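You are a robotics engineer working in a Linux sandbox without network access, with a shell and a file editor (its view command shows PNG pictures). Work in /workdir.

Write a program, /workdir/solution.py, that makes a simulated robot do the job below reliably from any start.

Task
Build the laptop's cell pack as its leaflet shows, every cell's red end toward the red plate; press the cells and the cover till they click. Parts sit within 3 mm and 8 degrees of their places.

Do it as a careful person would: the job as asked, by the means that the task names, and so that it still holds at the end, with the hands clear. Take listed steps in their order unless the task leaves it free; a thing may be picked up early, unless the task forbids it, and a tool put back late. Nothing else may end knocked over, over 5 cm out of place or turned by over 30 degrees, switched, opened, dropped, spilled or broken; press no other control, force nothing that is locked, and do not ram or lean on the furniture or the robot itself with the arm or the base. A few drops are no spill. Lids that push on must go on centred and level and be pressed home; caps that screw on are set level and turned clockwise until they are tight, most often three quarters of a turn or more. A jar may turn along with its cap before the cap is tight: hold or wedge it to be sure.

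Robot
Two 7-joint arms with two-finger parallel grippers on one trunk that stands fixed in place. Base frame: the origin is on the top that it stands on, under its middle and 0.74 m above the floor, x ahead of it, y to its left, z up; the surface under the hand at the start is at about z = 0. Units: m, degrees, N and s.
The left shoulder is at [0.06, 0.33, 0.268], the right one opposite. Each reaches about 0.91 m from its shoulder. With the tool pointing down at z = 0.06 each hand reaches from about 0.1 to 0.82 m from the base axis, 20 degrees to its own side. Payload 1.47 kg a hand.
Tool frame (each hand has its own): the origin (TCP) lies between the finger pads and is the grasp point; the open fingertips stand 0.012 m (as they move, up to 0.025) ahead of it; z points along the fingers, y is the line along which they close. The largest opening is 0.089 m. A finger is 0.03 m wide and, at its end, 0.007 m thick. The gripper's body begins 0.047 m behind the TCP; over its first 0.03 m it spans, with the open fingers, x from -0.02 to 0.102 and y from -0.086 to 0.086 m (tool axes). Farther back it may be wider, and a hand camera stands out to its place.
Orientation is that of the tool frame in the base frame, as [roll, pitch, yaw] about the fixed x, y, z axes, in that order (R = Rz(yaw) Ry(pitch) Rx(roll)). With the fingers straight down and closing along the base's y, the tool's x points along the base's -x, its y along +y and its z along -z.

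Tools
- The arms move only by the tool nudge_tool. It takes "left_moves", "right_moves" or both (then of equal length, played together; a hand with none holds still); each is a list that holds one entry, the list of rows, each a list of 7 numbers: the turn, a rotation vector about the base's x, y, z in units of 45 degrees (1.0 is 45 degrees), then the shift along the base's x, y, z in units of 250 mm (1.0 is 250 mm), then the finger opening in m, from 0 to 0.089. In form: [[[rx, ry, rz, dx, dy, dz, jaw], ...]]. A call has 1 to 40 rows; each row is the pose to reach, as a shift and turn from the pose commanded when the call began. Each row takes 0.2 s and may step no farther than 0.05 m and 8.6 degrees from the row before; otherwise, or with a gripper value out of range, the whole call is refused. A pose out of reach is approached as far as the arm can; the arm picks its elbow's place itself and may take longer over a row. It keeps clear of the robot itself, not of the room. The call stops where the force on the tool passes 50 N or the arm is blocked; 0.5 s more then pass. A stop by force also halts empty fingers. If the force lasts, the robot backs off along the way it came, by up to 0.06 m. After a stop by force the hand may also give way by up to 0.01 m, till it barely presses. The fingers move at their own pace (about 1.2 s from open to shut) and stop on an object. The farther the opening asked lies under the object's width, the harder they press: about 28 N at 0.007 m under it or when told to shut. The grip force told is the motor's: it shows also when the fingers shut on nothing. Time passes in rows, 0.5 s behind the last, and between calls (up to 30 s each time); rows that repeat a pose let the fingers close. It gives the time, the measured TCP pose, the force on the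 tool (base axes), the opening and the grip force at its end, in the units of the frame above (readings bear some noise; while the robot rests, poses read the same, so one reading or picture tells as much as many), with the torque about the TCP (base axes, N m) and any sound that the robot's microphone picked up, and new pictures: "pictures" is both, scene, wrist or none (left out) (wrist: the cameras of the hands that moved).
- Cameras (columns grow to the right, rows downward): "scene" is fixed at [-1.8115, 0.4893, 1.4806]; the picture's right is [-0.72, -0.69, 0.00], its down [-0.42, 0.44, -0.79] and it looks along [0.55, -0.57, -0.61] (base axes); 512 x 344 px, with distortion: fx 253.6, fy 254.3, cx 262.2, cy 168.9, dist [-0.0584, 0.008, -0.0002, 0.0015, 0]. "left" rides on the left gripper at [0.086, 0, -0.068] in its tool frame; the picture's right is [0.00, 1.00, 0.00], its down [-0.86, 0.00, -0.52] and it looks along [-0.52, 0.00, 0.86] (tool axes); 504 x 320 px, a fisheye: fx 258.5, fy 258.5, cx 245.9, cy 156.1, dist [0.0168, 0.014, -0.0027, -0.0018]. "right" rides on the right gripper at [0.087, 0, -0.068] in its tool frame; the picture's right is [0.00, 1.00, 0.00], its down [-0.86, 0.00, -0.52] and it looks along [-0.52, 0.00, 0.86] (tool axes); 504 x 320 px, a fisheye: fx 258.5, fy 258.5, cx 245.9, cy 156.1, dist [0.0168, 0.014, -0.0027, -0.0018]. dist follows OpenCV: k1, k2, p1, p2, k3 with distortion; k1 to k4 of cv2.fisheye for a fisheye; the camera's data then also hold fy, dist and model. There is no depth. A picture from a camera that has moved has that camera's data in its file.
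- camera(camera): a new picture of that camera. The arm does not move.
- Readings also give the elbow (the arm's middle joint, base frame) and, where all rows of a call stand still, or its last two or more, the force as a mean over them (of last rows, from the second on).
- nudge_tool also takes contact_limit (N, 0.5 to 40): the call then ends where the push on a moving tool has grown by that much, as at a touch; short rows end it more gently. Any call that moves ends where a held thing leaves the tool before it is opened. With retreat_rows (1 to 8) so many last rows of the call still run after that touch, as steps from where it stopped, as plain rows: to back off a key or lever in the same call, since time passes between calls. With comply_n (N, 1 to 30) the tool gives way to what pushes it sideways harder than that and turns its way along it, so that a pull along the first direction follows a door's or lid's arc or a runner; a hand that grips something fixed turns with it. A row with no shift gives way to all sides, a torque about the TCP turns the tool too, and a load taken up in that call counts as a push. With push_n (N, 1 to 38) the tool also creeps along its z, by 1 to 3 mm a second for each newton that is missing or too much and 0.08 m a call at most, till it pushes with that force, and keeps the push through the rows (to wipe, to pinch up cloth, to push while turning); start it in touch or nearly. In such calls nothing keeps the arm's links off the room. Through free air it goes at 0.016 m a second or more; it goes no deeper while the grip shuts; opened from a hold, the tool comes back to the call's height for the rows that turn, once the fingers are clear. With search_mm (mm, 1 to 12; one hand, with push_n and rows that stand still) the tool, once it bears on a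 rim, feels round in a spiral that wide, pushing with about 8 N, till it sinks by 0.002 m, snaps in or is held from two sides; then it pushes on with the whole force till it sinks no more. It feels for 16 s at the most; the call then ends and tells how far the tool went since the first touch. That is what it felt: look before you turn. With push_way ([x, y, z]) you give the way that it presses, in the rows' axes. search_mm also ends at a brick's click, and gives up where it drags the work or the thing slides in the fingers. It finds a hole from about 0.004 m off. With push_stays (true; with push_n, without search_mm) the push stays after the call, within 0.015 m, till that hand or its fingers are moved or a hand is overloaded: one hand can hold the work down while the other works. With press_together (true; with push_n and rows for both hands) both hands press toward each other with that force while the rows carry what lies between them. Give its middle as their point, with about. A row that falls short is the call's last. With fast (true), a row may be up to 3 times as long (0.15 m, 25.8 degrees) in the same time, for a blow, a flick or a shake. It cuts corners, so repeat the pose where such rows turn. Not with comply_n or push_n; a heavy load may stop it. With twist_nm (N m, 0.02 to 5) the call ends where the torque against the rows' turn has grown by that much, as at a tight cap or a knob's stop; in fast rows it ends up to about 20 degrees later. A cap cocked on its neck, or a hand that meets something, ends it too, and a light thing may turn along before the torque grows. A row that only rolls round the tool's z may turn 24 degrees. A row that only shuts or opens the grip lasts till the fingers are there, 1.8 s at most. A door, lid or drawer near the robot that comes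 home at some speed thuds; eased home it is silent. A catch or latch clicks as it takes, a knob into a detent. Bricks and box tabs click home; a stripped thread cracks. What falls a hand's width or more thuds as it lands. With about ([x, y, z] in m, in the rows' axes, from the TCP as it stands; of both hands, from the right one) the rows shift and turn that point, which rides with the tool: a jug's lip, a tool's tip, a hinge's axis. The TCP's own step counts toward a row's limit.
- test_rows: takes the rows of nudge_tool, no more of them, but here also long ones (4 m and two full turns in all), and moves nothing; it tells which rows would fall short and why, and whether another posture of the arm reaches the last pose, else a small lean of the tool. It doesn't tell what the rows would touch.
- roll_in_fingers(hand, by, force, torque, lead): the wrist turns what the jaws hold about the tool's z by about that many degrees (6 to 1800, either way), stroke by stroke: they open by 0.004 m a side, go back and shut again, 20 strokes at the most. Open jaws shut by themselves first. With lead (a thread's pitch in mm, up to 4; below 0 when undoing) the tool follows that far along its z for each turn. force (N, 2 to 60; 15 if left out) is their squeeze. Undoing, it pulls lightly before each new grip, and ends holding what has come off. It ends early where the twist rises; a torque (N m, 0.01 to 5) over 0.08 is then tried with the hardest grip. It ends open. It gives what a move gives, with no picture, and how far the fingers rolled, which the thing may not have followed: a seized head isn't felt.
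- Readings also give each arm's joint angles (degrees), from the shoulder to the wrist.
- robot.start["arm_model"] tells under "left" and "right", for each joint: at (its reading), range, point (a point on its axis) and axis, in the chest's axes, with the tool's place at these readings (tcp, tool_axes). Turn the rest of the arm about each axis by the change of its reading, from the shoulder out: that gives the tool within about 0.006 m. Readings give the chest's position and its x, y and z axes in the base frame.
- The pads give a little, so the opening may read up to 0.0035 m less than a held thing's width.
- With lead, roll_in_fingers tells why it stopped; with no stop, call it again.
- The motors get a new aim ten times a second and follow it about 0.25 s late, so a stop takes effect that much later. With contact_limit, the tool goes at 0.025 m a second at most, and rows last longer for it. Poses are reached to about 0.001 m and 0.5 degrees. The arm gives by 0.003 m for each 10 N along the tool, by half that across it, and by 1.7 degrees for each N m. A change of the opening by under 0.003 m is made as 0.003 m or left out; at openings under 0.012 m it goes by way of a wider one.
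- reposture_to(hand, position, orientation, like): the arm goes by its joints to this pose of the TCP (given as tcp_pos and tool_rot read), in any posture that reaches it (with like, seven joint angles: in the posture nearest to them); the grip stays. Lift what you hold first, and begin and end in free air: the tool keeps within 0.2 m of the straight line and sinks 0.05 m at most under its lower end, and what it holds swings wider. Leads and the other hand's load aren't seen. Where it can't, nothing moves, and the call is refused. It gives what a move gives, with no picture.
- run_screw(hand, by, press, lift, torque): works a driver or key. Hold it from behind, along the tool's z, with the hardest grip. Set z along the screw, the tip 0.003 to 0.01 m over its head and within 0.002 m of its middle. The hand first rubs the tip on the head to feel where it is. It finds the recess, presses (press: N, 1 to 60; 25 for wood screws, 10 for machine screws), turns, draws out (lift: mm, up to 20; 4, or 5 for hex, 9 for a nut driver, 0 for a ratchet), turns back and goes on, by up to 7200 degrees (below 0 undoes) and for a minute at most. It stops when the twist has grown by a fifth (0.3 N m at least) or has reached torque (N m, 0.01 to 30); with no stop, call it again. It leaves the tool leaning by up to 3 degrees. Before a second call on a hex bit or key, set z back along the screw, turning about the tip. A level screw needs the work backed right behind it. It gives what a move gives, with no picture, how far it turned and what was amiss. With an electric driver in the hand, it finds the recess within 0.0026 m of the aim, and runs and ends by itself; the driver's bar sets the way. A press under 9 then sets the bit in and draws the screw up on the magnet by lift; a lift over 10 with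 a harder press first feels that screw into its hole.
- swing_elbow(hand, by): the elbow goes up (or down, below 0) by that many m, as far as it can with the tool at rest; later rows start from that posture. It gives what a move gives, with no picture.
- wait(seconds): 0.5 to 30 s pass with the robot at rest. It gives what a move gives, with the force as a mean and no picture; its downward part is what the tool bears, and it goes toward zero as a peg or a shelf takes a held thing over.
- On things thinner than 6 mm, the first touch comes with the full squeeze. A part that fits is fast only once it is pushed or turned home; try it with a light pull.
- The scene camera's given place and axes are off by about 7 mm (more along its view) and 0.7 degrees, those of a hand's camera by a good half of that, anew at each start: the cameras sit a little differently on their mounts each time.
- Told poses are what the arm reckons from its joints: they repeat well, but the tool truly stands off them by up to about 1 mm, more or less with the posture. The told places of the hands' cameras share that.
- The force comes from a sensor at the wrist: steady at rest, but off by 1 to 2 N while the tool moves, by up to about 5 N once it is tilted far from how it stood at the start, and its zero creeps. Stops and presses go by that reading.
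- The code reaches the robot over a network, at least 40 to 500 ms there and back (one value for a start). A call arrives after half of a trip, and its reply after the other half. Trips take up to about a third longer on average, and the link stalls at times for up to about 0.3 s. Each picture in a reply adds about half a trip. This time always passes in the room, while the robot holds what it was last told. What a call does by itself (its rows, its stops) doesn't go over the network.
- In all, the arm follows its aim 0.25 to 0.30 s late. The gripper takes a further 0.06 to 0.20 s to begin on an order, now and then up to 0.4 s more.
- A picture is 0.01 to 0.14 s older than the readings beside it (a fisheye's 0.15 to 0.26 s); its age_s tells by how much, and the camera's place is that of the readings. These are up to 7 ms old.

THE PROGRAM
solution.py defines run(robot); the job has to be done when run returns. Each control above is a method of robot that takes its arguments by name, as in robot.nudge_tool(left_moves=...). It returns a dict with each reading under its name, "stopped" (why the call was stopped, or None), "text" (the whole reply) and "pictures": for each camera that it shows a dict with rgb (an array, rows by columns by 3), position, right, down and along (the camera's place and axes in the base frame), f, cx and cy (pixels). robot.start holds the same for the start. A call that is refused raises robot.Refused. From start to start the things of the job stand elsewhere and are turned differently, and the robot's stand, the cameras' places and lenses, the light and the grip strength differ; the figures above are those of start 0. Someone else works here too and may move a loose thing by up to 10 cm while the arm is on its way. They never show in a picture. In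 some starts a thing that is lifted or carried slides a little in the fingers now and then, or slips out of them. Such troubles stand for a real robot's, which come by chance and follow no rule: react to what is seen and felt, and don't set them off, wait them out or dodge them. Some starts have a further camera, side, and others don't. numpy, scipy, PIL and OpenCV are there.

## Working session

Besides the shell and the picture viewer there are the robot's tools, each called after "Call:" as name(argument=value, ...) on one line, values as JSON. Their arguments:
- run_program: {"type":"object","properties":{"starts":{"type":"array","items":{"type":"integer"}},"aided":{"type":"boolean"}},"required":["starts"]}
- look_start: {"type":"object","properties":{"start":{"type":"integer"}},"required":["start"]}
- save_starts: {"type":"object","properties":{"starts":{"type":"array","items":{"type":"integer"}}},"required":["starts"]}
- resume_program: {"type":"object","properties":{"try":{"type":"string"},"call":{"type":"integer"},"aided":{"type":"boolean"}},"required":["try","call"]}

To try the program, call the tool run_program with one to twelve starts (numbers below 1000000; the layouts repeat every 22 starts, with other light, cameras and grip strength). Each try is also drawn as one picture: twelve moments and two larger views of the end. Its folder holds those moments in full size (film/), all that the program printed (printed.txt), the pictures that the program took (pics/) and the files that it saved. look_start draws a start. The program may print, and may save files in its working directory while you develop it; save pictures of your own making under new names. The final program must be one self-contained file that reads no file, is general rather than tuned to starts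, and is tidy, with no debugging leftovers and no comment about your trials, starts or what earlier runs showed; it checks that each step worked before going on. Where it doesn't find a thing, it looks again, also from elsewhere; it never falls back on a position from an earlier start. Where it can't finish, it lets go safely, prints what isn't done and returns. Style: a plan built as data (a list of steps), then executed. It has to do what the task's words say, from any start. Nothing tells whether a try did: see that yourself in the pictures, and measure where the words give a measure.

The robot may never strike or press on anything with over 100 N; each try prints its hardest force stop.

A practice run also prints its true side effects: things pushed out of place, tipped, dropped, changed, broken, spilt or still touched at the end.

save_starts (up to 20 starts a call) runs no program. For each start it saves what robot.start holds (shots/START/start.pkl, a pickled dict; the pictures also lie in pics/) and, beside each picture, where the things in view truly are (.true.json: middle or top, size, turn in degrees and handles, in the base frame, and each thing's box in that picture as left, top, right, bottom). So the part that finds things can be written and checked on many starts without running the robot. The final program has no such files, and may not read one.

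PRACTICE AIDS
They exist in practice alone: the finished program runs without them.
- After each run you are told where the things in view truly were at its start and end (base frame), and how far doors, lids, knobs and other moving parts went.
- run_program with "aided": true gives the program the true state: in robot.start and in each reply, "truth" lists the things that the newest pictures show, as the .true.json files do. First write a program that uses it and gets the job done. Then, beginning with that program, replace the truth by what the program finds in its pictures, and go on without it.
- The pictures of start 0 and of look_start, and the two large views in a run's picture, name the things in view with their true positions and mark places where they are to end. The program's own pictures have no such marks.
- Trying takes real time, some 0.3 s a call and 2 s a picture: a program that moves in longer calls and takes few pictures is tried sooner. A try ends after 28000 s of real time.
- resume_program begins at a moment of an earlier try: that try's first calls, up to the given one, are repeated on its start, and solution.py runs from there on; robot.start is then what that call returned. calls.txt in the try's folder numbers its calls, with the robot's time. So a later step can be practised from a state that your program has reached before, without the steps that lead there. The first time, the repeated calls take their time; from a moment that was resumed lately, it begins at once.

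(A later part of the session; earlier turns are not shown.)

```bash
cd /workdir; cat src/g_motion.py
```

```text
# ---------------------------------------------------------------- moving the arms

CLUTTER = 0.03
MAST = [(-0.03, 0, 0.9, 0.04), (0, 0, 0.08, 0.056)]
HEAD = (np.array([[0.0, 0.0, 0.85]]), np.array([0.1]))
GIVE = 0.3 * MM
JOINT_WEIGHTS = np.array([1.0, 1.0, 0.8, 0.8, 0.5, 0.5, 0.2])


def column(side):
    """The posts that an arm stands on: x, y, top and radius."""
    return [(*shoulder(side)[:2], 0.3, 0.068), (*shoulder(side)[:2], 0.076, 0.081)]


def awkwardness(side, joints):
    """A cost for a low elbow, a wrist that is bent backward and a wrung upper arm."""
    return (2 * ramp(links(side, joints)[0][:, 2, 2], 0.5, 0.2) + 2.5 * ramp(joints[:, 5], 0.4, 0)
            + 1.5 * ramp(abs(joints[:, 2]), 1.9, 2.7))


def span(kind, hold):
    """A held part's width between the fingers, in mm."""
    return kind.size[abs(hold[1, :3]).argmax()]


class Room:
    """The walls ahead and to the left, and the stands. Until these are seen, the far half of the table is taken."""

    def __init__(self):
        self.walls = np.array([0.7, 0.5])
        self.stands = None

    def gaps(self, middles, radii):
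        gaps = [(self.walls - middles[..., :2]).min(-1) - 0.02]
        if self.stands is None:
            gaps.append(np.maximum(0.38 - middles[..., 0], middles[..., 2] - 0.275))
        gaps += [STAND.hull.gaps(carried(inverse(place), middles)) - 0.006 for place in self.stands or ()]
        return np.min(gaps, 0) - radii

    def find_walls(self, views):
        """The table stands in a corner: the walls are where it ends."""
        points, maps, _ = overhead(views, 0.0, 2.2)
        table = cv2.morphologyEx(np.uint8(maps['table'] > 0.7), cv2.MORPH_OPEN, np.ones((11, 11), np.uint8)) > 0
        if table.any():
            self.walls = np.maximum(self.walls, np.quantile(points[table][:, :2], 0.998, axis=0) - 0.01)

    def find_stands(self, views):
        """Finds the stands, and notes in the pictures what they hide."""
        found = []
        for view in views:
            del view.covers[1:]
        for _, place in spot(views, STAND, 0.25, 2.0):
            if all(distance(place, other) > 0.39 for other in found) and place[0, 3] > 0.3:
                found.append(place)
        self.stands = max(found, self.stands or [], key=len)
        for view in views:
            view.covers += [(STAND.shape, place) for place in self.stands]


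@dataclass
class Visit:
    """A pose of one arm's tool, and the postures on its way straight up from there."""
    arm: 'Arm'
    tool: np.ndarray
    rise: float
    way: np.ndarray
    gap: float
    load: tuple
    cost: float

    @property
    def hover(self):
        return raised(self.tool, self.rise)

    def balls(self):
        middles, radii = arm_balls(self.arm.side, self.way[[0, -1]], self.gap, self.load)
        return middles.reshape(-1, 3), np.tile(radii, 2)


class Body:
    """The robot, with its latest readings."""

    def __init__(self, robot):
        self.robot, self.reply, self.room = robot, robot.start, Room()
        self.clicks = 0
        self.leeway = 0.0   # how much closer than otherwise the arms may come to things
        self.random = np.random.default_rng(0)
        self.arms = [Arm(self, side) for side in SIDES]

    def call(self, control, **arguments):
        try:
            self.reply = getattr(self.robot, control)(**arguments)
        except self.robot.Refused as refusal:
            raise Trouble(f'{control} was refused: {refusal}')
        self.clicks += any(sound in str(self.reply.get('heard')) for sound in ('snap', 'click'))
        return self.reply['stopped']


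class Arm:
    def __init__(self, body, side):
        self.body, self.side = body, side
        self.mount = CAMERA_MOUNT.copy()
        self.aim, self.jaw = self.tool, FULL_GAP
        self.held, self.hold = None, None
        self.shunned, self.barred = [], []   # postures and tool poses that have failed

    def reading(self, name):
        return np.array(self.body.reply[f'{self.side}_{name}'])

    @property
    def tool(self):
        return pose(*self.reading('tcp_pos'), *self.reading('tool_rot')[::-1])

    @property
    def joints(self):
        return np.radians(self.reading('joint angles'))

    @property
    def gap(self):
        return float(self.reading('finger_gap'))

    @property
    def other(self):
        return next(arm for arm in self.body.arms if arm is not self)

    @property
    def load(self):
        return self.held.kind.balls(self.hold) if self.held else ()

    def balls(self):
        return arm_balls(self.side, self.joints, self.gap, self.load)

    def grips(self, kind, hold):
        width = span(kind, hold) * MM
        return abs(self.gap - width) < min(3 * MM, 0.6 * width)

    @property
    def holds(self):
        return self.grips(self.held.kind, self.hold)

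    def clearances(self, joints, gap, load, other=None, low=False):
        """For each posture, the gaps to the room, the table and the robot. When low, the fingers may come down."""
        middles, radii = arm_balls(self.side, joints, gap, load)
        fore, wrist = np.s_[FIRST_FOREARM_BALL:], np.s_[FIRST_WRIST_BALL:]
        gaps = [self.body.room.gaps(middles, radii), ball_gaps(middles, radii, *HEAD),
                *(post_gaps(middles, radii, post) for post in MAST + column(self.other.side)),
                (middles[..., 2] - radii - CLUTTER)[..., :len(ARM_BALLS) if low else None],
                *(post_gaps(middles[..., fore, :], radii[fore], post) for post in column(self.side)),
                ball_gaps(middles[..., wrist, :], radii[wrist],
                          middles[..., :FIRST_FOREARM_BALL, :], radii[:FIRST_FOREARM_BALL])]
        if other:
            gaps.append(ball_gaps(middles, radii, *other) - 0.01)
        return np.stack([each.min(-1) for each in gaps], -1) + self.body.leeway

    def visit(self, tool, rise=0.0, gap=FULL_GAP, load=(), start=None):
        """The best way for this arm to come down to a pose from so far above, or None if there is none."""
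        if any(in_line(tool, barred) and tool[2, 3] < barred[2, 3] + 0.01 for barred in self.barred):
            return None
        joints = postures(self.side, tool)
        joints = joints[limit_margin(joints) > 4]
        for shunned in self.shunned:
            joints = joints[abs(joints - shunned).max(1) > 0.25]
        if not len(joints):
            return None
        start = self.joints if start is None else start

        def costs(ways):
            room = self.clearances(ways, gap, load, low=True).min((1, 2))
            margin = limit_margin(ways).min(1)
            agility = np.linalg.svd(jacobian(self.side, ways), compute_uv=False)[..., -1].min(1)
            effort = np.linalg.norm((ways[:, -1] - start) * JOINT_WEIGHTS, axis=1)
            cost = (3 * ramp(room, 0.05, 0) ** 2 + 2 * ramp(margin, 20, 4) ** 2 + 2 * ramp(agility, 0.1, 0.02) ** 2
                    + awkwardness(self.side, ways[:, 0]) + 0.4 * effort)
            return np.where((room > 0) & (margin > 4) & (agility > 0.02), cost, np.inf)

        cost = costs(joints[:, None])
        best = np.argsort(cost)[:np.isfinite(cost).sum()]
        if not len(best):
            return None
        ways = follow(self.side, joints[np.r_[best[:6], best[6::4]]], np.array([0, 0, rise]))
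        cost = costs(ways)
        return Visit(self, tool, rise, ways[cost.argmin()], gap, load, cost.min()) if np.isfinite(cost.min()) else None

    def route(self, goal, other):
        """Postures that lead to the goal on straight lines of the joints, clear of everything."""
        start, gap, load = self.joints, self.gap, self.load
        at_ends = self.clearances(np.array([start, goal]), gap, load, other)

        def free(joints):
            from_ends = np.linalg.norm((joints[:, None] - [start, goal]) * JOINT_WEIGHTS, axis=-1)
            needed = np.minimum((at_ends + 0.03 * from_ends[..., None]).min(1), 0.02) - 0.004
            return (self.clearances(joints, gap, load, other) > needed).all(1) & (limit_margin(joints) > -1)

        random, nodes, tested = self.body.random, np.array([start, goal]), {}
        for spread in (0.0, 0.25, 0.5, 0.9):
            if spread:
                extra = start + random.uniform(0, 1, (300, 1)) * (goal - start)
                extra += random.normal(0, spread, extra.shape) * random.uniform(0.3, 1, (300, 1))
                nodes = np.vstack([nodes, extra[free(extra) & (limit_margin(extra) > 8)][:60]])
            lengths = np.linalg.norm((nodes[:, None] - nodes) * JOINT_WEIGHTS, axis=-1) + 0.1
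            for _ in range(500):
                for edge in (edge for edge, passable in tested.items() if not passable):
                    lengths[edge] = lengths[edge[::-1]] = 0
                before = dijkstra(lengths, indices=0, return_predecessors=True)[1]
                if before[1] < 0:
                    break
                path = [1]
                while path[0]:
                    path.insert(0, before[path[0]])
                for edge in zip(path, path[1:]):
                    if edge not in tested:
                        ends = nodes[list(edge)]
                        tested[edge] = free(np.linspace(*ends, 3 + int(abs(ends[1] - ends[0]).max() / 0.05))).all()
                    if not tested[edge]:
                        break
                else:
                    return list(nodes[path[1:]])
        self.shunned.append(goal)
        raise Trouble(f'the {self.side} arm finds no free way')

    def reposture(self, goal, tool):
        """Tells whether the robot found a way to the posture."""
        try:
            stopped = self.body.call('reposture_to', hand=self.side, position=tool[:3, 3].tolist(),
                                     orientation=Rotation.from_matrix(tool[:3, :3]).as_euler('xyz', True).tolist(),
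                                     like=np.degrees(goal).tolist())
        except Trouble:
            return False
        self.settle(tool)
        if stopped:
            raise Trouble(f'the {self.side} arm was stopped on its way: {stopped}')
        return True

    def swing(self, goal, tool=None):
        """Goes to a posture by the joints, in parts that the robot keeps to; tells whether it did."""
        track = links(self.side, np.linspace(self.joints, goal, 13))[0][:, 5]
        astray = np.linalg.norm(track - np.linspace(track[0], track[-1], 13), axis=1).max()
        stride = np.degrees(abs(goal - self.joints)[:6].max())
        short = stride < 50 and astray < 0.12 and track[:, 2].min() > track[[0, -1], 2].min() - 0.03
        tool = tool_pose(self.side, goal) if tool is None else tool
        if short and self.reposture(goal, tool):
            return np.degrees(abs(goal - self.joints).max()) < 15
        if stride > 14 or stride > 4 and distance(self.tool, tool) > 0.05:
            return self.swing((self.joints + goal) / 2) and self.swing(goal, tool)
        try:
            self.move(tool, 0.02)
        except Trouble:
            return False
        return True

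    def travel(self, goal, tool=None, tries=3):
        for _ in range(tries):
            *stops, _ = self.route(goal, self.other.balls())
            if all(self.swing(stop) for stop in stops) and self.swing(goal, tool):
                return
        self.shunned.append(goal)
        raise Trouble(f'the {self.side} arm does not get to its posture')

    def park(self, clear_of):
        """Gets out of the way of these balls, unless it is already."""
        def parked(room):
            gaps = ball_gaps(*self.balls(), *clear_of)
            return gaps.min() > 0.005 and gaps[SHOULDER_BALLS:].min() > room and self.tool[2, 3] > 0.2

        if parked(0.06):
            return
        spots = [pose(*shoulder(self.side)[:2], height, SIDES[self.side] * angle) @ pose(reach) @ DOWN
                 for angle, reach, height in product(range(-75, 136, 30), (0.2, 0.32), (0.34, 0.5))]
        joints = np.vstack([postures(self.side, spot)[::5] for spot in spots])
        joints[:, 6] = np.clip(self.joints[6], -2.6, 2.6)
        room = self.clearances(joints, self.gap, self.load, self.other.balls()).min(1)
        gaps = ball_gaps(*arm_balls(self.side, joints, self.gap, self.load), *clear_of)
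        cost = (np.linalg.norm((joints - self.joints) * JOINT_WEIGHTS, axis=1) + awkwardness(self.side, joints)
                + 10 * ramp(gaps.min(1), 0.04, 0) + 4 * ramp(gaps[:, FIRST_FOREARM_BALL:].min(1), 0.25, 0.05))
        cost[(limit_margin(joints) < 10) | (room < 0.02) | (gaps.min(1) < 0.01)] = np.inf
        for _ in range(4 * np.isfinite(cost).any()):
            goal = joints[cost.argmin()]
            cost[abs(joints - goal).max(1) < 0.4] += 2
            with suppress(Trouble):
                self.travel(goal, tries=1)
            if parked(0.01):
                return
        raise Trouble(f'the {self.side} arm cannot make way')

    def go_above(self, visit, *later):
        """Goes to the top of a visit's way, the other arm making way for this visit and the later ones."""
        try:
            self.other.park([np.concatenate(each) for each in zip(*(each.balls() for each in (visit, *later)))])
        except Trouble:
            self.shunned.append(visit.way[0])
            raise
        self.travel(visit.way[-1], visit.hover)

    def settle(self, aim):
        """Keeps track of the pose that the arm is told to hold, which lies near the one that it reads."""
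        shift, turn = difference(self.tool, aim)
        self.aim = self.tool
        self.aim[:3, 3] += np.clip(shift, -0.7 * MM, 0.7 * MM)
        self.aim[:3, :3] = Rotation.from_rotvec(np.clip(turn, -0.005, 0.005)).as_matrix() @ self.aim[:3, :3]

    def rows(self, target, stride, rests=0):
        shift, turn = difference(self.aim, target)
        count = int(np.ceil(max(np.linalg.norm(shift) / stride, np.linalg.norm(turn) / 0.14, 0.1)))
        shares = np.r_[np.linspace(0, 1, min(count, 40 - rests) + 1)[1:], np.ones(rests)]
        rows = [[*(share * np.degrees(turn) / 45), *(share * shift / 0.25), self.jaw] for share in shares]
        return {f'{self.side}_moves': [np.array(rows).tolist()]}

    def move(self, target, stride=0.03, rests=0, **options):
        """Moves through free air on a straight line."""
        stopped = self.body.call('nudge_tool', **self.rows(target, stride, rests), **options)
        self.settle(target)
        if stopped:
            raise Trouble(f'the {self.side} hand was {stopped}')
        self.expect(target)

    def lift(self):
        if self.tool[2, 3] < 0.09:
            self.move(raised(self.aim, 0.1 - self.tool[2, 3]))

    def expect(self, target):
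        if distance(self.tool, target) > 3.5 * MM:
            self.barred.append(target)
            raise Trouble(f'the {self.side} hand falls short')

    def feel(self, target, force=3.0, stride=1.5 * MM):
        """Moves on a straight line till something is touched; tells whether that was so."""
        idle = self.reading('force')
        stopped = self.body.call('nudge_tool', **self.rows(target, stride), contact_limit=force)
        self.settle(self.tool if stopped else target)
        touched = bool(stopped) or np.linalg.norm(self.reading('force') - idle) > 0.6 * force
        if not touched:
            self.expect(target)
        return touched

    def wiggle(self):
        """Slides the held thing round in small circles under a light push, so that it drops over a rim."""
        count = np.arange(1, 25)
        size = np.minimum(0.3 + count / 20, 1) * (count < 24)
        rows = np.zeros((24, 7))
        rows[:, 2] = size * np.sin(1.25 * count) / 45
        rows[:, 3:5] = (size * [np.cos(count * np.pi / 4), np.sin(count * np.pi / 4)]).T * 2.2 * MM / 0.25
        rows[:, 6] = self.jaw
        self.body.call('nudge_tool', **{f'{self.side}_moves': [rows.tolist()]}, push_n=5)
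        self.aim = raised(self.tool, -GIVE * self.reading('force')[2])

    def push(self, depth):
        """Aims that much lower, against whatever is there; gives the upward force."""
        target = raised(self.aim, -depth)
        stopped = self.body.call('nudge_tool', **self.rows(target, 2 * MM, 2))
        self.aim = self.tool if stopped else target
        return np.inf if stopped else self.reading('force')[2]

    def grip(self, opening):
        self.jaw = float(opening)
        if self.body.call('nudge_tool', **self.rows(self.aim, 1.0)):
            self.settle(self.tool)

    def view(self, picture):
        covers = [(hand_shape(self.gap), self.tool)] + [(STAND.shape, place) for place in self.body.room.stands or ()]
        load = [(self.held.kind.shape, self.tool @ self.hold)] if self.held else []
        return View(picture, self.tool, self.mount, covers, load)

    def look(self, target=None):
        """A picture of the hand's camera, after a move if there is a target."""
        self.move(self.aim if target is None else target, rests=0 if target is None else 2, pictures='wrist')
        return self.view(self.body.reply['pictures'][self.side])
```

```bash
cd /workdir; cat src/h_bench.py
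```

```text
# ---------------------------------------------------------------- keeping track of the things

# Where the hands look from: side, x, y and yaw. The later ones are for things that the first do not show.
LOOKOUTS = [('left', 0.3, 0.3, 0), ('left', 0.3, 0.3, 180), ('left', 0.3, 0.55, 180), ('left', 0.3, 0.55, 0),
            ('right', 0.3, -0.25, 0), ('right', 0.3, -0.25, 180), ('right', 0.3, 0.02, 180), ('right', 0.3, 0.02, 0)]
FURTHER_LOOKOUTS = [('right', 0.48, 0.0, 180), ('right', 0.48, -0.3, 180), ('left', 0.48, 0.3, 180),
                    ('right', 0.25, -0.5, 180), ('right', 0.3, -0.5, 0), ('left', 0.3, 0.75, 180),
                    ('left', 0.3, 0.75, 0), ('left', 0.48, 0.55, 180), ('left', 0.2, 0.15, 120),
                    ('right', 0.2, -0.15, 240), ('left', 0.2, 0.52, 270), ('right', 0.2, -0.52, 90)]
LOOKOUT_HEIGHT = 0.34
DIRECTED = (SHELL, COVER, CELL)
BARCODE = box(range(-38, 25), (1.5, 3, 4.5), [10])
RED_END = box((25, 27, 29), (-3, 0, 3), [8.5])
CONNECTOR = box((33, 36, 39, 42), [-2.5], (1, 3, 5))
FLAT, FREE = (10, 10, 0, 0, 0, 10), (10, 10, 5, 0, 10, 10)


def levelled(place, height):
    return pose(*place[:2, 3], height, heading(place))


def turned_like(place, other):
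    """The place, or the same turned end for end if that is more like the other."""
    return place if place[:3, 0] @ other[:3, 0] >= 0 else place @ HALF_TURN


def fit_thing(kind, shape, views, guesses, slack, reaches=(8, 4, 2, 2), covers=()):
    """The best fit from several guesses, tried till one is trusted. A cell matches only with its red end right."""
    fits = []
    for guess in guesses:
        fits.append(fit(views, shape, guess, slack, reaches, covers))
        if kind is CELL:
            redness = views[-1].share('red', carried(fits[-1].place, RED_END))
            fits[-1].match *= 0.4 + 0.6 * ramp(np.nan_to_num(redness, nan=0.3), 0.05, 0.4)
        if fits[-1].match >= kind.trusted:
            break
    return max(fits, key=lambda each: each.match)


def filling(kind):
    """Points throughout a thing."""
    return box(*(np.linspace(-0.45, 0.45, 5) * each for each in kind.size))


def slid(place, shifts=(0, 7, -7)):
    return [place @ pose(shift * MM) for shift in shifts]


class Bench:
    """What lies where."""

    def __init__(self, body):
        self.body, self.parts, self.overview = body, [], []
        self.lost = []   # thin parts that have gone missing, each where it was last
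        self.shell_shape = Shape(*SHELL.shape.solids, *mark_solids())

    def every(self, kind):
        return [part for part in self.parts if part.kind.upright is kind]

    def missing(self, kind):
        """How many things of a kind there is no trace of."""
        return kind.count - sum(part.kind.upright is kind for part in self.parts + self.lost)

    def loose(self, kind):
        return [part for part in self.every(kind) if part.base is not self.shell]

    @property
    def shell(self):
        return next(iter(self.every(SHELL)), None)

    def lies_on_shell(self, place):
        return bool(self.shell) and self.shell.gaps(np.r_[place[:2, 3], 5 * MM]) < 0

    def shape(self, kind):
        return self.shell_shape if kind is SHELL else kind.shape

    def heights(self, points, margin, ignored=None):
        """How high the things reach that are within a margin of these points."""
        heights = np.zeros(points.shape[:-1])
        for part in (part for part in self.parts if part is not ignored):
            local = carried(inverse(part.place), points)[..., :2]
            if abs(local).max(-1).min() < 0.11 + margin:
                for low, high in zip(*part.kind.blocks):
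                    over = ((local > low[:2] - margin) & (local < high[:2] + margin)).all(-1)
                    heights = np.maximum(heights, over * (part.place[2, 3] + high[2]))
        return heights

    def seat(self, part, seat):
        part.base, part.local = self.shell, seat
        self.parts += [part] * (part not in self.parts)
        self.lost = [each for each in self.lost if each is not part]
        self.shell_shape = Shape(*self.shell_shape.solids, *(solid.moved(seat) for solid in part.kind.shape.solids))

    # -- reading pictures

    def measure(self, kind, views, guesses, covers=()):
        """Fits a thing that lies on the table. A cell or the cover may also lie higher, on something."""
        shape = self.shape(kind)
        found = fit_thing(kind, shape, views, [levelled(each, kind.height) for each in guesses], FLAT, covers=covers)
        if kind is CELL or kind is COVER and found.match < kind.trusted:
            free = fit_thing(kind, shape, views, [found.place] * int(found.match > 0.6) + guesses, FREE, covers=covers)
            height, slope = free.place[2, 3] - kind.height, abs(free.place[2, 0])
            if free.match >= found.match and (height > 1.8 * MM or slope > 0.05 and height > 0):
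                found = free
        if kind is COVER:
            found.place = min(found.place, found.place @ HALF_TURN,
                              key=lambda place: views[-1].lightness(carried(place, BARCODE)))
        return found

    def sightings(self, kind, view, covers=()):
        """Fits of all loose things of a kind that a picture shows, with how sure each is."""
        found, eye = [], view.camera[:3, 3]
        for score, guess in spot([view], kind, 0.25 if kind is CELL else 0.45):
            if any(part.base and part.gaps(guess[:3, 3]) < -2 * MM for part in self.every(kind)):
                continue
            on_shell = kind in (CELL, COVER) and self.lies_on_shell(guess)
            toward_eye = (eye - guess[:3, 3]) / (eye[2] - guess[2, 3])
            guesses = [pose(*(lift * MM * toward_eye)) @ guess for lift in ((8, 16, 0) if on_shell else (0,))]
            best = max((self.measure(kind, [view], [each @ turn for each in guesses], covers)
                        for turn in ((pose(), HALF_TURN) if kind in (SHELL, CELL) else (pose(),))),
                       key=lambda each: each.match)
            if best.match > (0.6 if on_shell else 0.5):
                found.append((score * best.match, best))
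        return found

    def register(self, kind, views):
        """Adds the things of a kind that are missing, as far as these pictures show them."""
        found = [(sure / (1 + distance(each.place, view.camera) ** 2 * 5), each.place)
                 for view in views for sure, each in self.sightings(kind, view)]
        for _, place in sorted(found, key=lambda each: -each[0]):
            taken = any(other.gaps(place[:3, 3]) < 5 * MM for other in self.every(kind))
            if not taken and self.missing(kind):
                self.parts.append(Part(kind, place))

    def track(self, part, views, covers=()):
        """Updates a thing's place from close pictures; tells whether they show it."""
        if part.kind.thin:
            return self.track_thin(part, views, covers)
        found = self.measure(part.kind, views, slid(part.place), covers)
        if found.match < part.kind.trusted:
            others = [other for other in self.every(part.kind) if other is not part]
            fits = [each for _, each in self.sightings(part.kind, views[-1], covers)
                    if distance(each.place, part.place) < 0.15
                    and all(other.gaps(each.place[:3, 3]) > 0 for other in others)]
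            found = max([found] + fits, key=lambda each: each.match)
        if found.match < 0.5:
            return False
        part.place = found.place if part.kind in DIRECTED else turned_like(found.place, part.place)
        return True

    def track_thin(self, part, views, covers):
        found = fit(views, part.kind.shape, part.place, (3, 2, 0.2, 0, 0, 3), (4, 2, 2), covers)
        if found.match < 0.45:
            return False
        part.place = found.place
        return True

    def grounded(self, part, down, up):
        """A thin part's place, moved onto what lies under it if that is no farther down or up than given."""
        length, width, height = np.array(part.kind.size) / 2
        underside = carried(part.place, box(np.linspace(-length, length, 25), np.linspace(-width, width, 5), [-height]))
        gaps = underside[:, 2] - self.heights(underside, -0.3 * MM)
        gap = gaps[gaps > -up].min(initial=1.0)
        return raised(part.place, -gap if gap < down else 0)

    def fit_stray(self, kind, views, guess):
        """Fits a thin part that stands or lies level, or leans on something if that fits better."""
        covers = [(part.kind.opaque, part.place) for part in self.parts if part.gaps(guess[:3, 3]) < 0.06]

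        def fitted(shape, start, slack, turn):
            """The fit's merit, which allows for what is hidden, and the fit. It counts less if it is inside a thing."""
            found = fit(views, shape, start, slack, (6, 4, 2, 2), covers)
            whole, place = agreement(views, shape, found.place), found.place @ inverse(turn)
            body = carried(place, filling(kind))
            inside = (body[:, 2] < self.heights(body, -MM) - MM) | (self.body.room.gaps(body, 0.0) < -0.008)
            possible = ramp(inside.mean(), 0.45, 0.15)
            return possible * np.sqrt(found.match * whole), Fit(place, possible * whole)

        merit, free = fitted(FACES[kind], guess, (5, 5, 5, 20, 8, 8), pose())
        body, level = carried(free.place, filling(kind)), levelled(free.place, free.place[2, 3])
        propped = self.heights(body, 5 * MM).max() > body[:, 2].min() + MM
        fits = [fitted(shape, self.grounded(Part(each, level), 9 * MM, 9 * MM), (5, 5, 0.5, 0, 0, 8), turn)
                for each, shape, turn in ((kind, FACES[kind], pose()), (LYING[kind], LYING[kind].shape, ON_SIDE))]
        return max(fits + [(merit - (0.04 if propped else 0.15), free)], key=lambda each: each[0])[1]

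    def stray_fits(self, kind, views, middle, reach):
        """Fits of a thin part that may lie in any way near a point, with how sure each is; the best first."""
        if not views:
            return []
        alike = {'black': (SHELL, COVER, CELL, *THIN), 'white': THIN}.get(kind.paint, (CELL, kind))
        known = [(Shape(part.kind.hull, margin=2 * MM), part.place) for part in self.parts if part.kind.upright in alike]
        known += [(Shape(COVER.shape.solids[1]), part.place) for part in self.every(COVER) if kind.paint == 'white']
        known += [(Shape(STAND.hull, margin=0.015), place) for place in self.body.room.stands]
        guesses = [guess for cue in (colour_cue, strip_cue)[:1 + (kind.paint == 'black')]
                   for guess in strewn(views, kind, cue, middle, reach, known,
                                       lambda points: self.heights(points, 0.02) + 4 * MM, self.body.random)[:6]]
        fits = [(score, self.fit_stray(kind, views, guess)) for score, guess in guesses if score > 0.03]
        return sorted(((np.sqrt(score) * each.match ** 2, each) for score, each in fits), key=lambda each: -each[0])

    def stray_part(self, kind, views, place):
        """The part for the fit of a thin one. The board's connector tells which way round it is."""
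        def contrast(way):
            connector, other_end = (carried(way, CONNECTOR * [end, 1, 1]) for end in (1, -1))
            return max((view.lightness(connector) / view.lightness(other_end) for view in views
                        if unit(view.camera[:3, 3] - way[:3, 3]) @ way[:3, 1] < -0.2
                        and view.shows(np.vstack([connector, other_end])).all()), default=0)

        ways = [place @ pose(yaw=yaw, roll=roll) for yaw in (0, 180) for roll in (0, 180)]
        marked = [way for way in ways if kind is BOARD and contrast(way) > 1.45]
        place = max(marked, key=contrast) if marked else max(ways, key=lambda way: way[2, 2] - way[2, 1])
        if abs(place[2, 1]) > abs(place[2, 2]):
            part = Part(LYING[kind], place @ ON_SIDE)
        elif kind is BOARD and (not marked or place[2, 2] < 0):
            part = Part(INVERTED_BOARD, place @ DOWN if place[2, 2] < 0 else place)
        else:
            part = Part(kind if place[2, 2] > 0.99 else LEANING[kind], place)
        part.place = self.grounded(part, 3 * MM, 1.2 * MM)
        return part

    # -- going to look

    def look_from(self, arm, tool):
        visit = arm.visit(tool, 0.0, arm.gap if arm.held else FULL_GAP, arm.load)
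        if visit:
            with suppress(Trouble):
                arm.go_above(visit)
                if not arm.held and arm.jaw < FULL_GAP:
                    arm.grip(FULL_GAP)
                return arm.look()
        return None

    def look_out(self, side, x, y, yaw):
        arm = next(arm for arm in self.body.arms if arm.side == side)
        return self.look_from(arm, pose(x, y, LOOKOUT_HEIGHT, yaw) @ DOWN)

    def look_at(self, place, height, yaws, arms=None):
        """A picture from above a place, with the hand that gets there most easily."""
        tools = [pose(*place[:2, 3], height, heading(place) + yaw) @ pose(shift) @ DOWN
                 for yaw in yaws for shift in (0.0, -0.05)]
        visits = [arm.visit(tool) for arm in arms or self.body.arms for tool in tools]
        for visit in sorted(filter(None, visits), key=lambda visit: visit.cost)[:3]:
            view = self.look_from(visit.arm, visit.tool)
            if view:
                return view
        return None

    def look_across(self, place, height, yaws=(90, 270)):
        """Pictures of a place from several sides."""
        return list(filter(None, (self.look_at(place, height, (yaw, yaw + 30, yaw - 30)) for yaw in yaws)))

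    def look_for_stray(self, lost, place):
        """Looks for a thin part round a place, then closely at both its faces; gives the part if it is found."""
        kind, tried, best = lost.kind.upright, [], (0.11, None, None)
        views = self.look_across(place, 0.14, (90, 0, 270))
        for sure, guess in self.stray_fits(kind, views, place[:3, 3], 0.12):
            new = all(distance(guess.place, other) > 0.025 for other in tried)
            if new and sure > 0.035 and len(tried) < 3 and best[0] < 0.22:
                tried.append(guess.place)
                close = self.look_across(guess.place, 0.085)
                for sure, found in self.stray_fits(kind, views + close, guess.place[:3, 3], 0.025)[:1]:
                    if sure > best[0] and found.match > 0.45:
                        best = sure, found.place, close
        _, place, close = best
        if place is None:
            return None
        for other in self.parts:
            if close and not other.kind.thin and other.gaps(place[:3, 3]) < 0.05:
                self.track(other, close, [(kind.shape, place)])
        part = self.stray_part(kind, views + close, place)
        if part.kind is lost.kind and distance(part.place, lost.place) < 0.01:
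            part.failures = lost.failures
        self.lost.remove(lost)
        self.parts.append(part)
        return part

    def search_for_stray(self, lost):
        spots = [pose(x, y) for x in (0.13, 0.3, 0.47) for y in np.arange(-0.55, 0.8, 0.18)]
        spots = sorted(spots, key=lambda spot: distance(spot, lost.place))[:10]
        turn = pose(yaw=self.body.random.uniform(30, 60))
        return any(self.look_for_stray(lost, spot @ turn) for spot in [levelled(lost.place, 0.0)] + spots)

    def search(self, kind, near=None):
        """Looks round for missing things of a kind, first where one was last."""
        lookouts = LOOKOUTS + FURTHER_LOOKOUTS
        if near is not None:
            view = self.look_at(near, 0.24, (0, 90, 180, 270))
            self.register(kind, [view] if view else [])
            lookouts = sorted(lookouts, key=lambda lookout: np.hypot(*(near[:2, 3] - lookout[1:3])))
        for lookout in lookouts:
            if not self.missing(kind):
                return
            view = self.look_out(*lookout)
            self.register(kind, [view] if view else [])

    def recover(self, lost):
        """Finds a thing again that is not where it was; a thin one is given as a new part, if it is found.
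        What stands in a rack is read anew when it is needed."""
        kind = lost.kind
        self.parts = [each for each in self.parts if each is not lost and (each.base is not lost or kind is SHELL)]
        if kind.thin:
            lost.local, lost.base = lost.place, None
            self.lost += [lost] * (lost not in self.lost)
            return self.look_for_stray(lost, levelled(lost.place, 0.0))
        lost.failures.clear()
        known = list(self.parts)
        self.search(kind, lost.place)
        found = [each for each in self.parts if each not in known]
        if found:
            lost.place = found[0].place if kind in DIRECTED else turned_like(found[0].place, lost.place)
            self.parts.remove(found[0])
        if found or kind is not CELL:
            self.parts.append(lost)
        return None

    def calibrate(self, arm):
        """Finds how the hand's camera sits on its mount, on a thing that it can easily look at from all round."""
        def effort(part):
            visits = [arm.visit(pose(*part.place[:2, 3], 0.1, heading(part.place) + yaw) @ DOWN)
                      for yaw in (0, 90, 180, 270)]
            return sum(min(visit.cost, 6) if visit else 6 for visit in visits) - 4 * (part.kind is SHELL)

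        targets = sorted((part for part in self.parts if part.kind is not CELL), key=effort)
        return any(self.calibrate_on(arm, part) for part in targets[:1] + targets)

    def calibrate_on(self, arm, part):
        shape, views, places = self.shape(part.kind), [], []
        for height, yaw in ((0.2, 90), (0.1, 90), (0.1, 180), (0.1, 270), (0.1, 0)):
            view = self.look_at(part.place, height, (yaw, yaw + 35, yaw - 35)[:3 if views else 1], [arm])
            if view and not views:
                self.track(part, [view])
            found = view and fit([view], shape, part.place, (10, 10, 4, 1, 1, 5), (16, 8, 4, 2, 2))
            if found and found.match > 0.5:
                views.append(view)
                places.append(found.place)
                part.place = levelled(found.place, part.kind.height)
        if len(views) < 4:
            return False
        mount, place, match = adjust_mount(views, shape, places, part.place)
        if match < 0.5:
            return False
        arm.mount[:], part.place = mount, place
        return True

    def take_stock(self, kinds):
        self.body.room.find_stands(self.overview)
        self.parts = self.every(SHELL)
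        for kind in kinds:
            self.register(kind, self.overview)

    def survey(self):
        """Looks over the table, calibrates the hands' cameras and reads the pictures anew."""
        start = self.body.reply['pictures']
        self.overview = [arm.view(start[arm.side]) if arm.side in start else arm.look() for arm in self.body.arms]
        for lookout in LOOKOUTS:
            self.body.room.find_walls(self.overview)
            self.overview += filter(None, [self.look_out(*lookout)])
        self.take_stock((SHELL, COVER, PLATE_RACK, BOARD_RACK))
        self.find(SHELL)
        for arm in self.body.arms:
            self.calibrate(arm)
        self.take_stock((COVER, PLATE_RACK, BOARD_RACK, CELL_REST, CELL))
        for rack in self.every(BOARD_RACK):
            with suppress(Trouble):
                self.find_board(rack)

    def find(self, kind):
        """The loose things of a kind. They are looked for if none is known, or if one has been lost."""
        if not self.loose(kind) and not kind.thin:
            self.search(kind)
        elif not self.loose(kind) and self.missing(kind):
            rack = self.find(BOARD_RACK if kind is BOARD else PLATE_RACK)[0]
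            self.find_board(rack) if kind is BOARD else self.find_plates(rack)
            self.lost += [Part(kind, rack.place)] * (not self.loose(kind))
        for lost in [part for part in self.lost if part.kind.upright is kind]:
            self.search_for_stray(lost)
        if not self.loose(kind):
            raise Trouble(f'no {kind.name} was found', weight=10)
        return self.loose(kind)

    def close_view(self, part, yaws, height=0.12):
        view = self.look_at(part.place, height, yaws)
        if not view:
            raise Trouble(f'no hand can look at the {part.kind.name}')
        if not self.track(part, [view]):
            self.recover(part)
            raise Trouble(f'the {part.kind.name} is not where it was')
        return view

    def find_plates(self, rack):
        """Tells the plates in the rack by the colour of their upper edges."""
        view = self.close_view(rack, (90, 270))
        self.parts = [part for part in self.parts if part.base is not rack]
        edge, readings, slots = box(range(-20, 21, 5), [0], (6.5, 8)), [], {}
        for slot in (pose(x * MM, 0, 13.8 * MM, 90) for x in SLOTS):
            shares = {paint: np.nan_to_num(view.share(colour, carried(rack.place @ slot, edge)))
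                      for paint, colour in (('red', 'red'), ('black', 'dark'), ('white', 'white'))}
            shares['black'] -= shares['red']
            readings.append((max(shares.values()), max(shares, key=shares.get), slot))
        for share, paint, slot in sorted(readings, key=lambda reading: -reading[0]):
            if share > 0.35 and self.missing(PLATES[paint]):
                slots[paint] = slot[0, 3]
                self.parts.append(Part(PLATES[paint], slot, rack))
        if slots.get('red', 0) > slots.get('black', 0):
            for part in (part for part in self.parts if part.base is rack):
                part.local = part.local @ HALF_TURN

    def find_board(self, rack):
        """The board's white connector marks its leading end, on the face with the chips."""
        plain = None
        for yaws in ((90, 270), (90,), (270,)):
            view = self.close_view(rack, yaws, 0.08)
            slot = pose(z=14 * MM)
            if carried(inverse(rack.place), view.camera[:3, 3])[1] > 0:
                slot = slot @ HALF_TURN
            board = Part(BOARD, slot, rack)
            if self.track_thin(board, [view], ()):
                ends = [view.lightness(carried(board.place, CONNECTOR * [way, 1, 1])) for way in (1, -1)]
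                if ends[0] > 1.45 * ends[1]:
                    return self.parts.append(board)
                plain = Part(BOARD, board.local @ HALF_TURN, rack)
        self.parts += filter(None, [plain])

    def free_room(self, ignored):
        """A grid of points on the table, and how far each is from the nearest thing but the ignored one."""
        points, maps, _ = overhead(self.overview, 0.0)
        bare = np.uint8(maps['table'] > 0.7)
        bare[ignored.gaps(points + [0, 0, ignored.place[2, 3] + MM]) < 0.015] = 1
        for part in (part for part in self.parts if part is not ignored):
            bare[part.gaps(points + [0, 0, part.place[2, 3] + MM]) < 0] = 0
        for part in self.lost:
            bare[np.linalg.norm(points - part.place[:3, 3], axis=-1) < 0.03] = 0
        return points, cv2.distanceTransform(bare, cv2.DIST_L2, 5) * PITCH

    def room_about(self, part):
        """A function that tells for any points how far they are from the things other than this one."""
        points, room = self.free_room(part)
        return lambda spots: sample(room, (spots - points[0, 0])[None, :, 1::-1] / PITCH)[0]

    def free_places(self, part):
        """Places on the bare table with room for a thing and the fingers."""
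        points, room = self.free_room(part)
        return points[::7, ::7][room[::7, ::7] > max(part.kind.size[0] * MM / 2 + 0.015, 0.045)]

    def roomy_place(self):
        """The place near the shell's own that leaves the hands the most room beside the arms' columns."""
        room = self.room_about(self.shell)
        spine, outline = box(range(-80, 81, 20), [0], [0]), box(range(-110, 111, 10), (-29, 0, 29), [0])

        def cost(step):
            place = self.shell.place @ pose(step[0] * MM, step[1] * MM, 0, step[2])
            apart = min(np.linalg.norm((carried(place, spine) - shoulder(side))[:, :2], axis=1).min() for side in SIDES)
            return (max(0.195 - apart, 0) + 3 * max(0.015 - room(carried(place, outline)).min(), 0)
                    + 0.2 * MM * np.linalg.norm(step))

        steps = [step for step in product(range(-35, 36, 5), range(-35, 36, 5), range(-12, 13, 4))
                 if np.hypot(*step[:2]) <= 36]
        x, y, yaw = min(steps, key=cost)
        return self.shell.place @ pose(x * MM, y * MM, 0, yaw)
```

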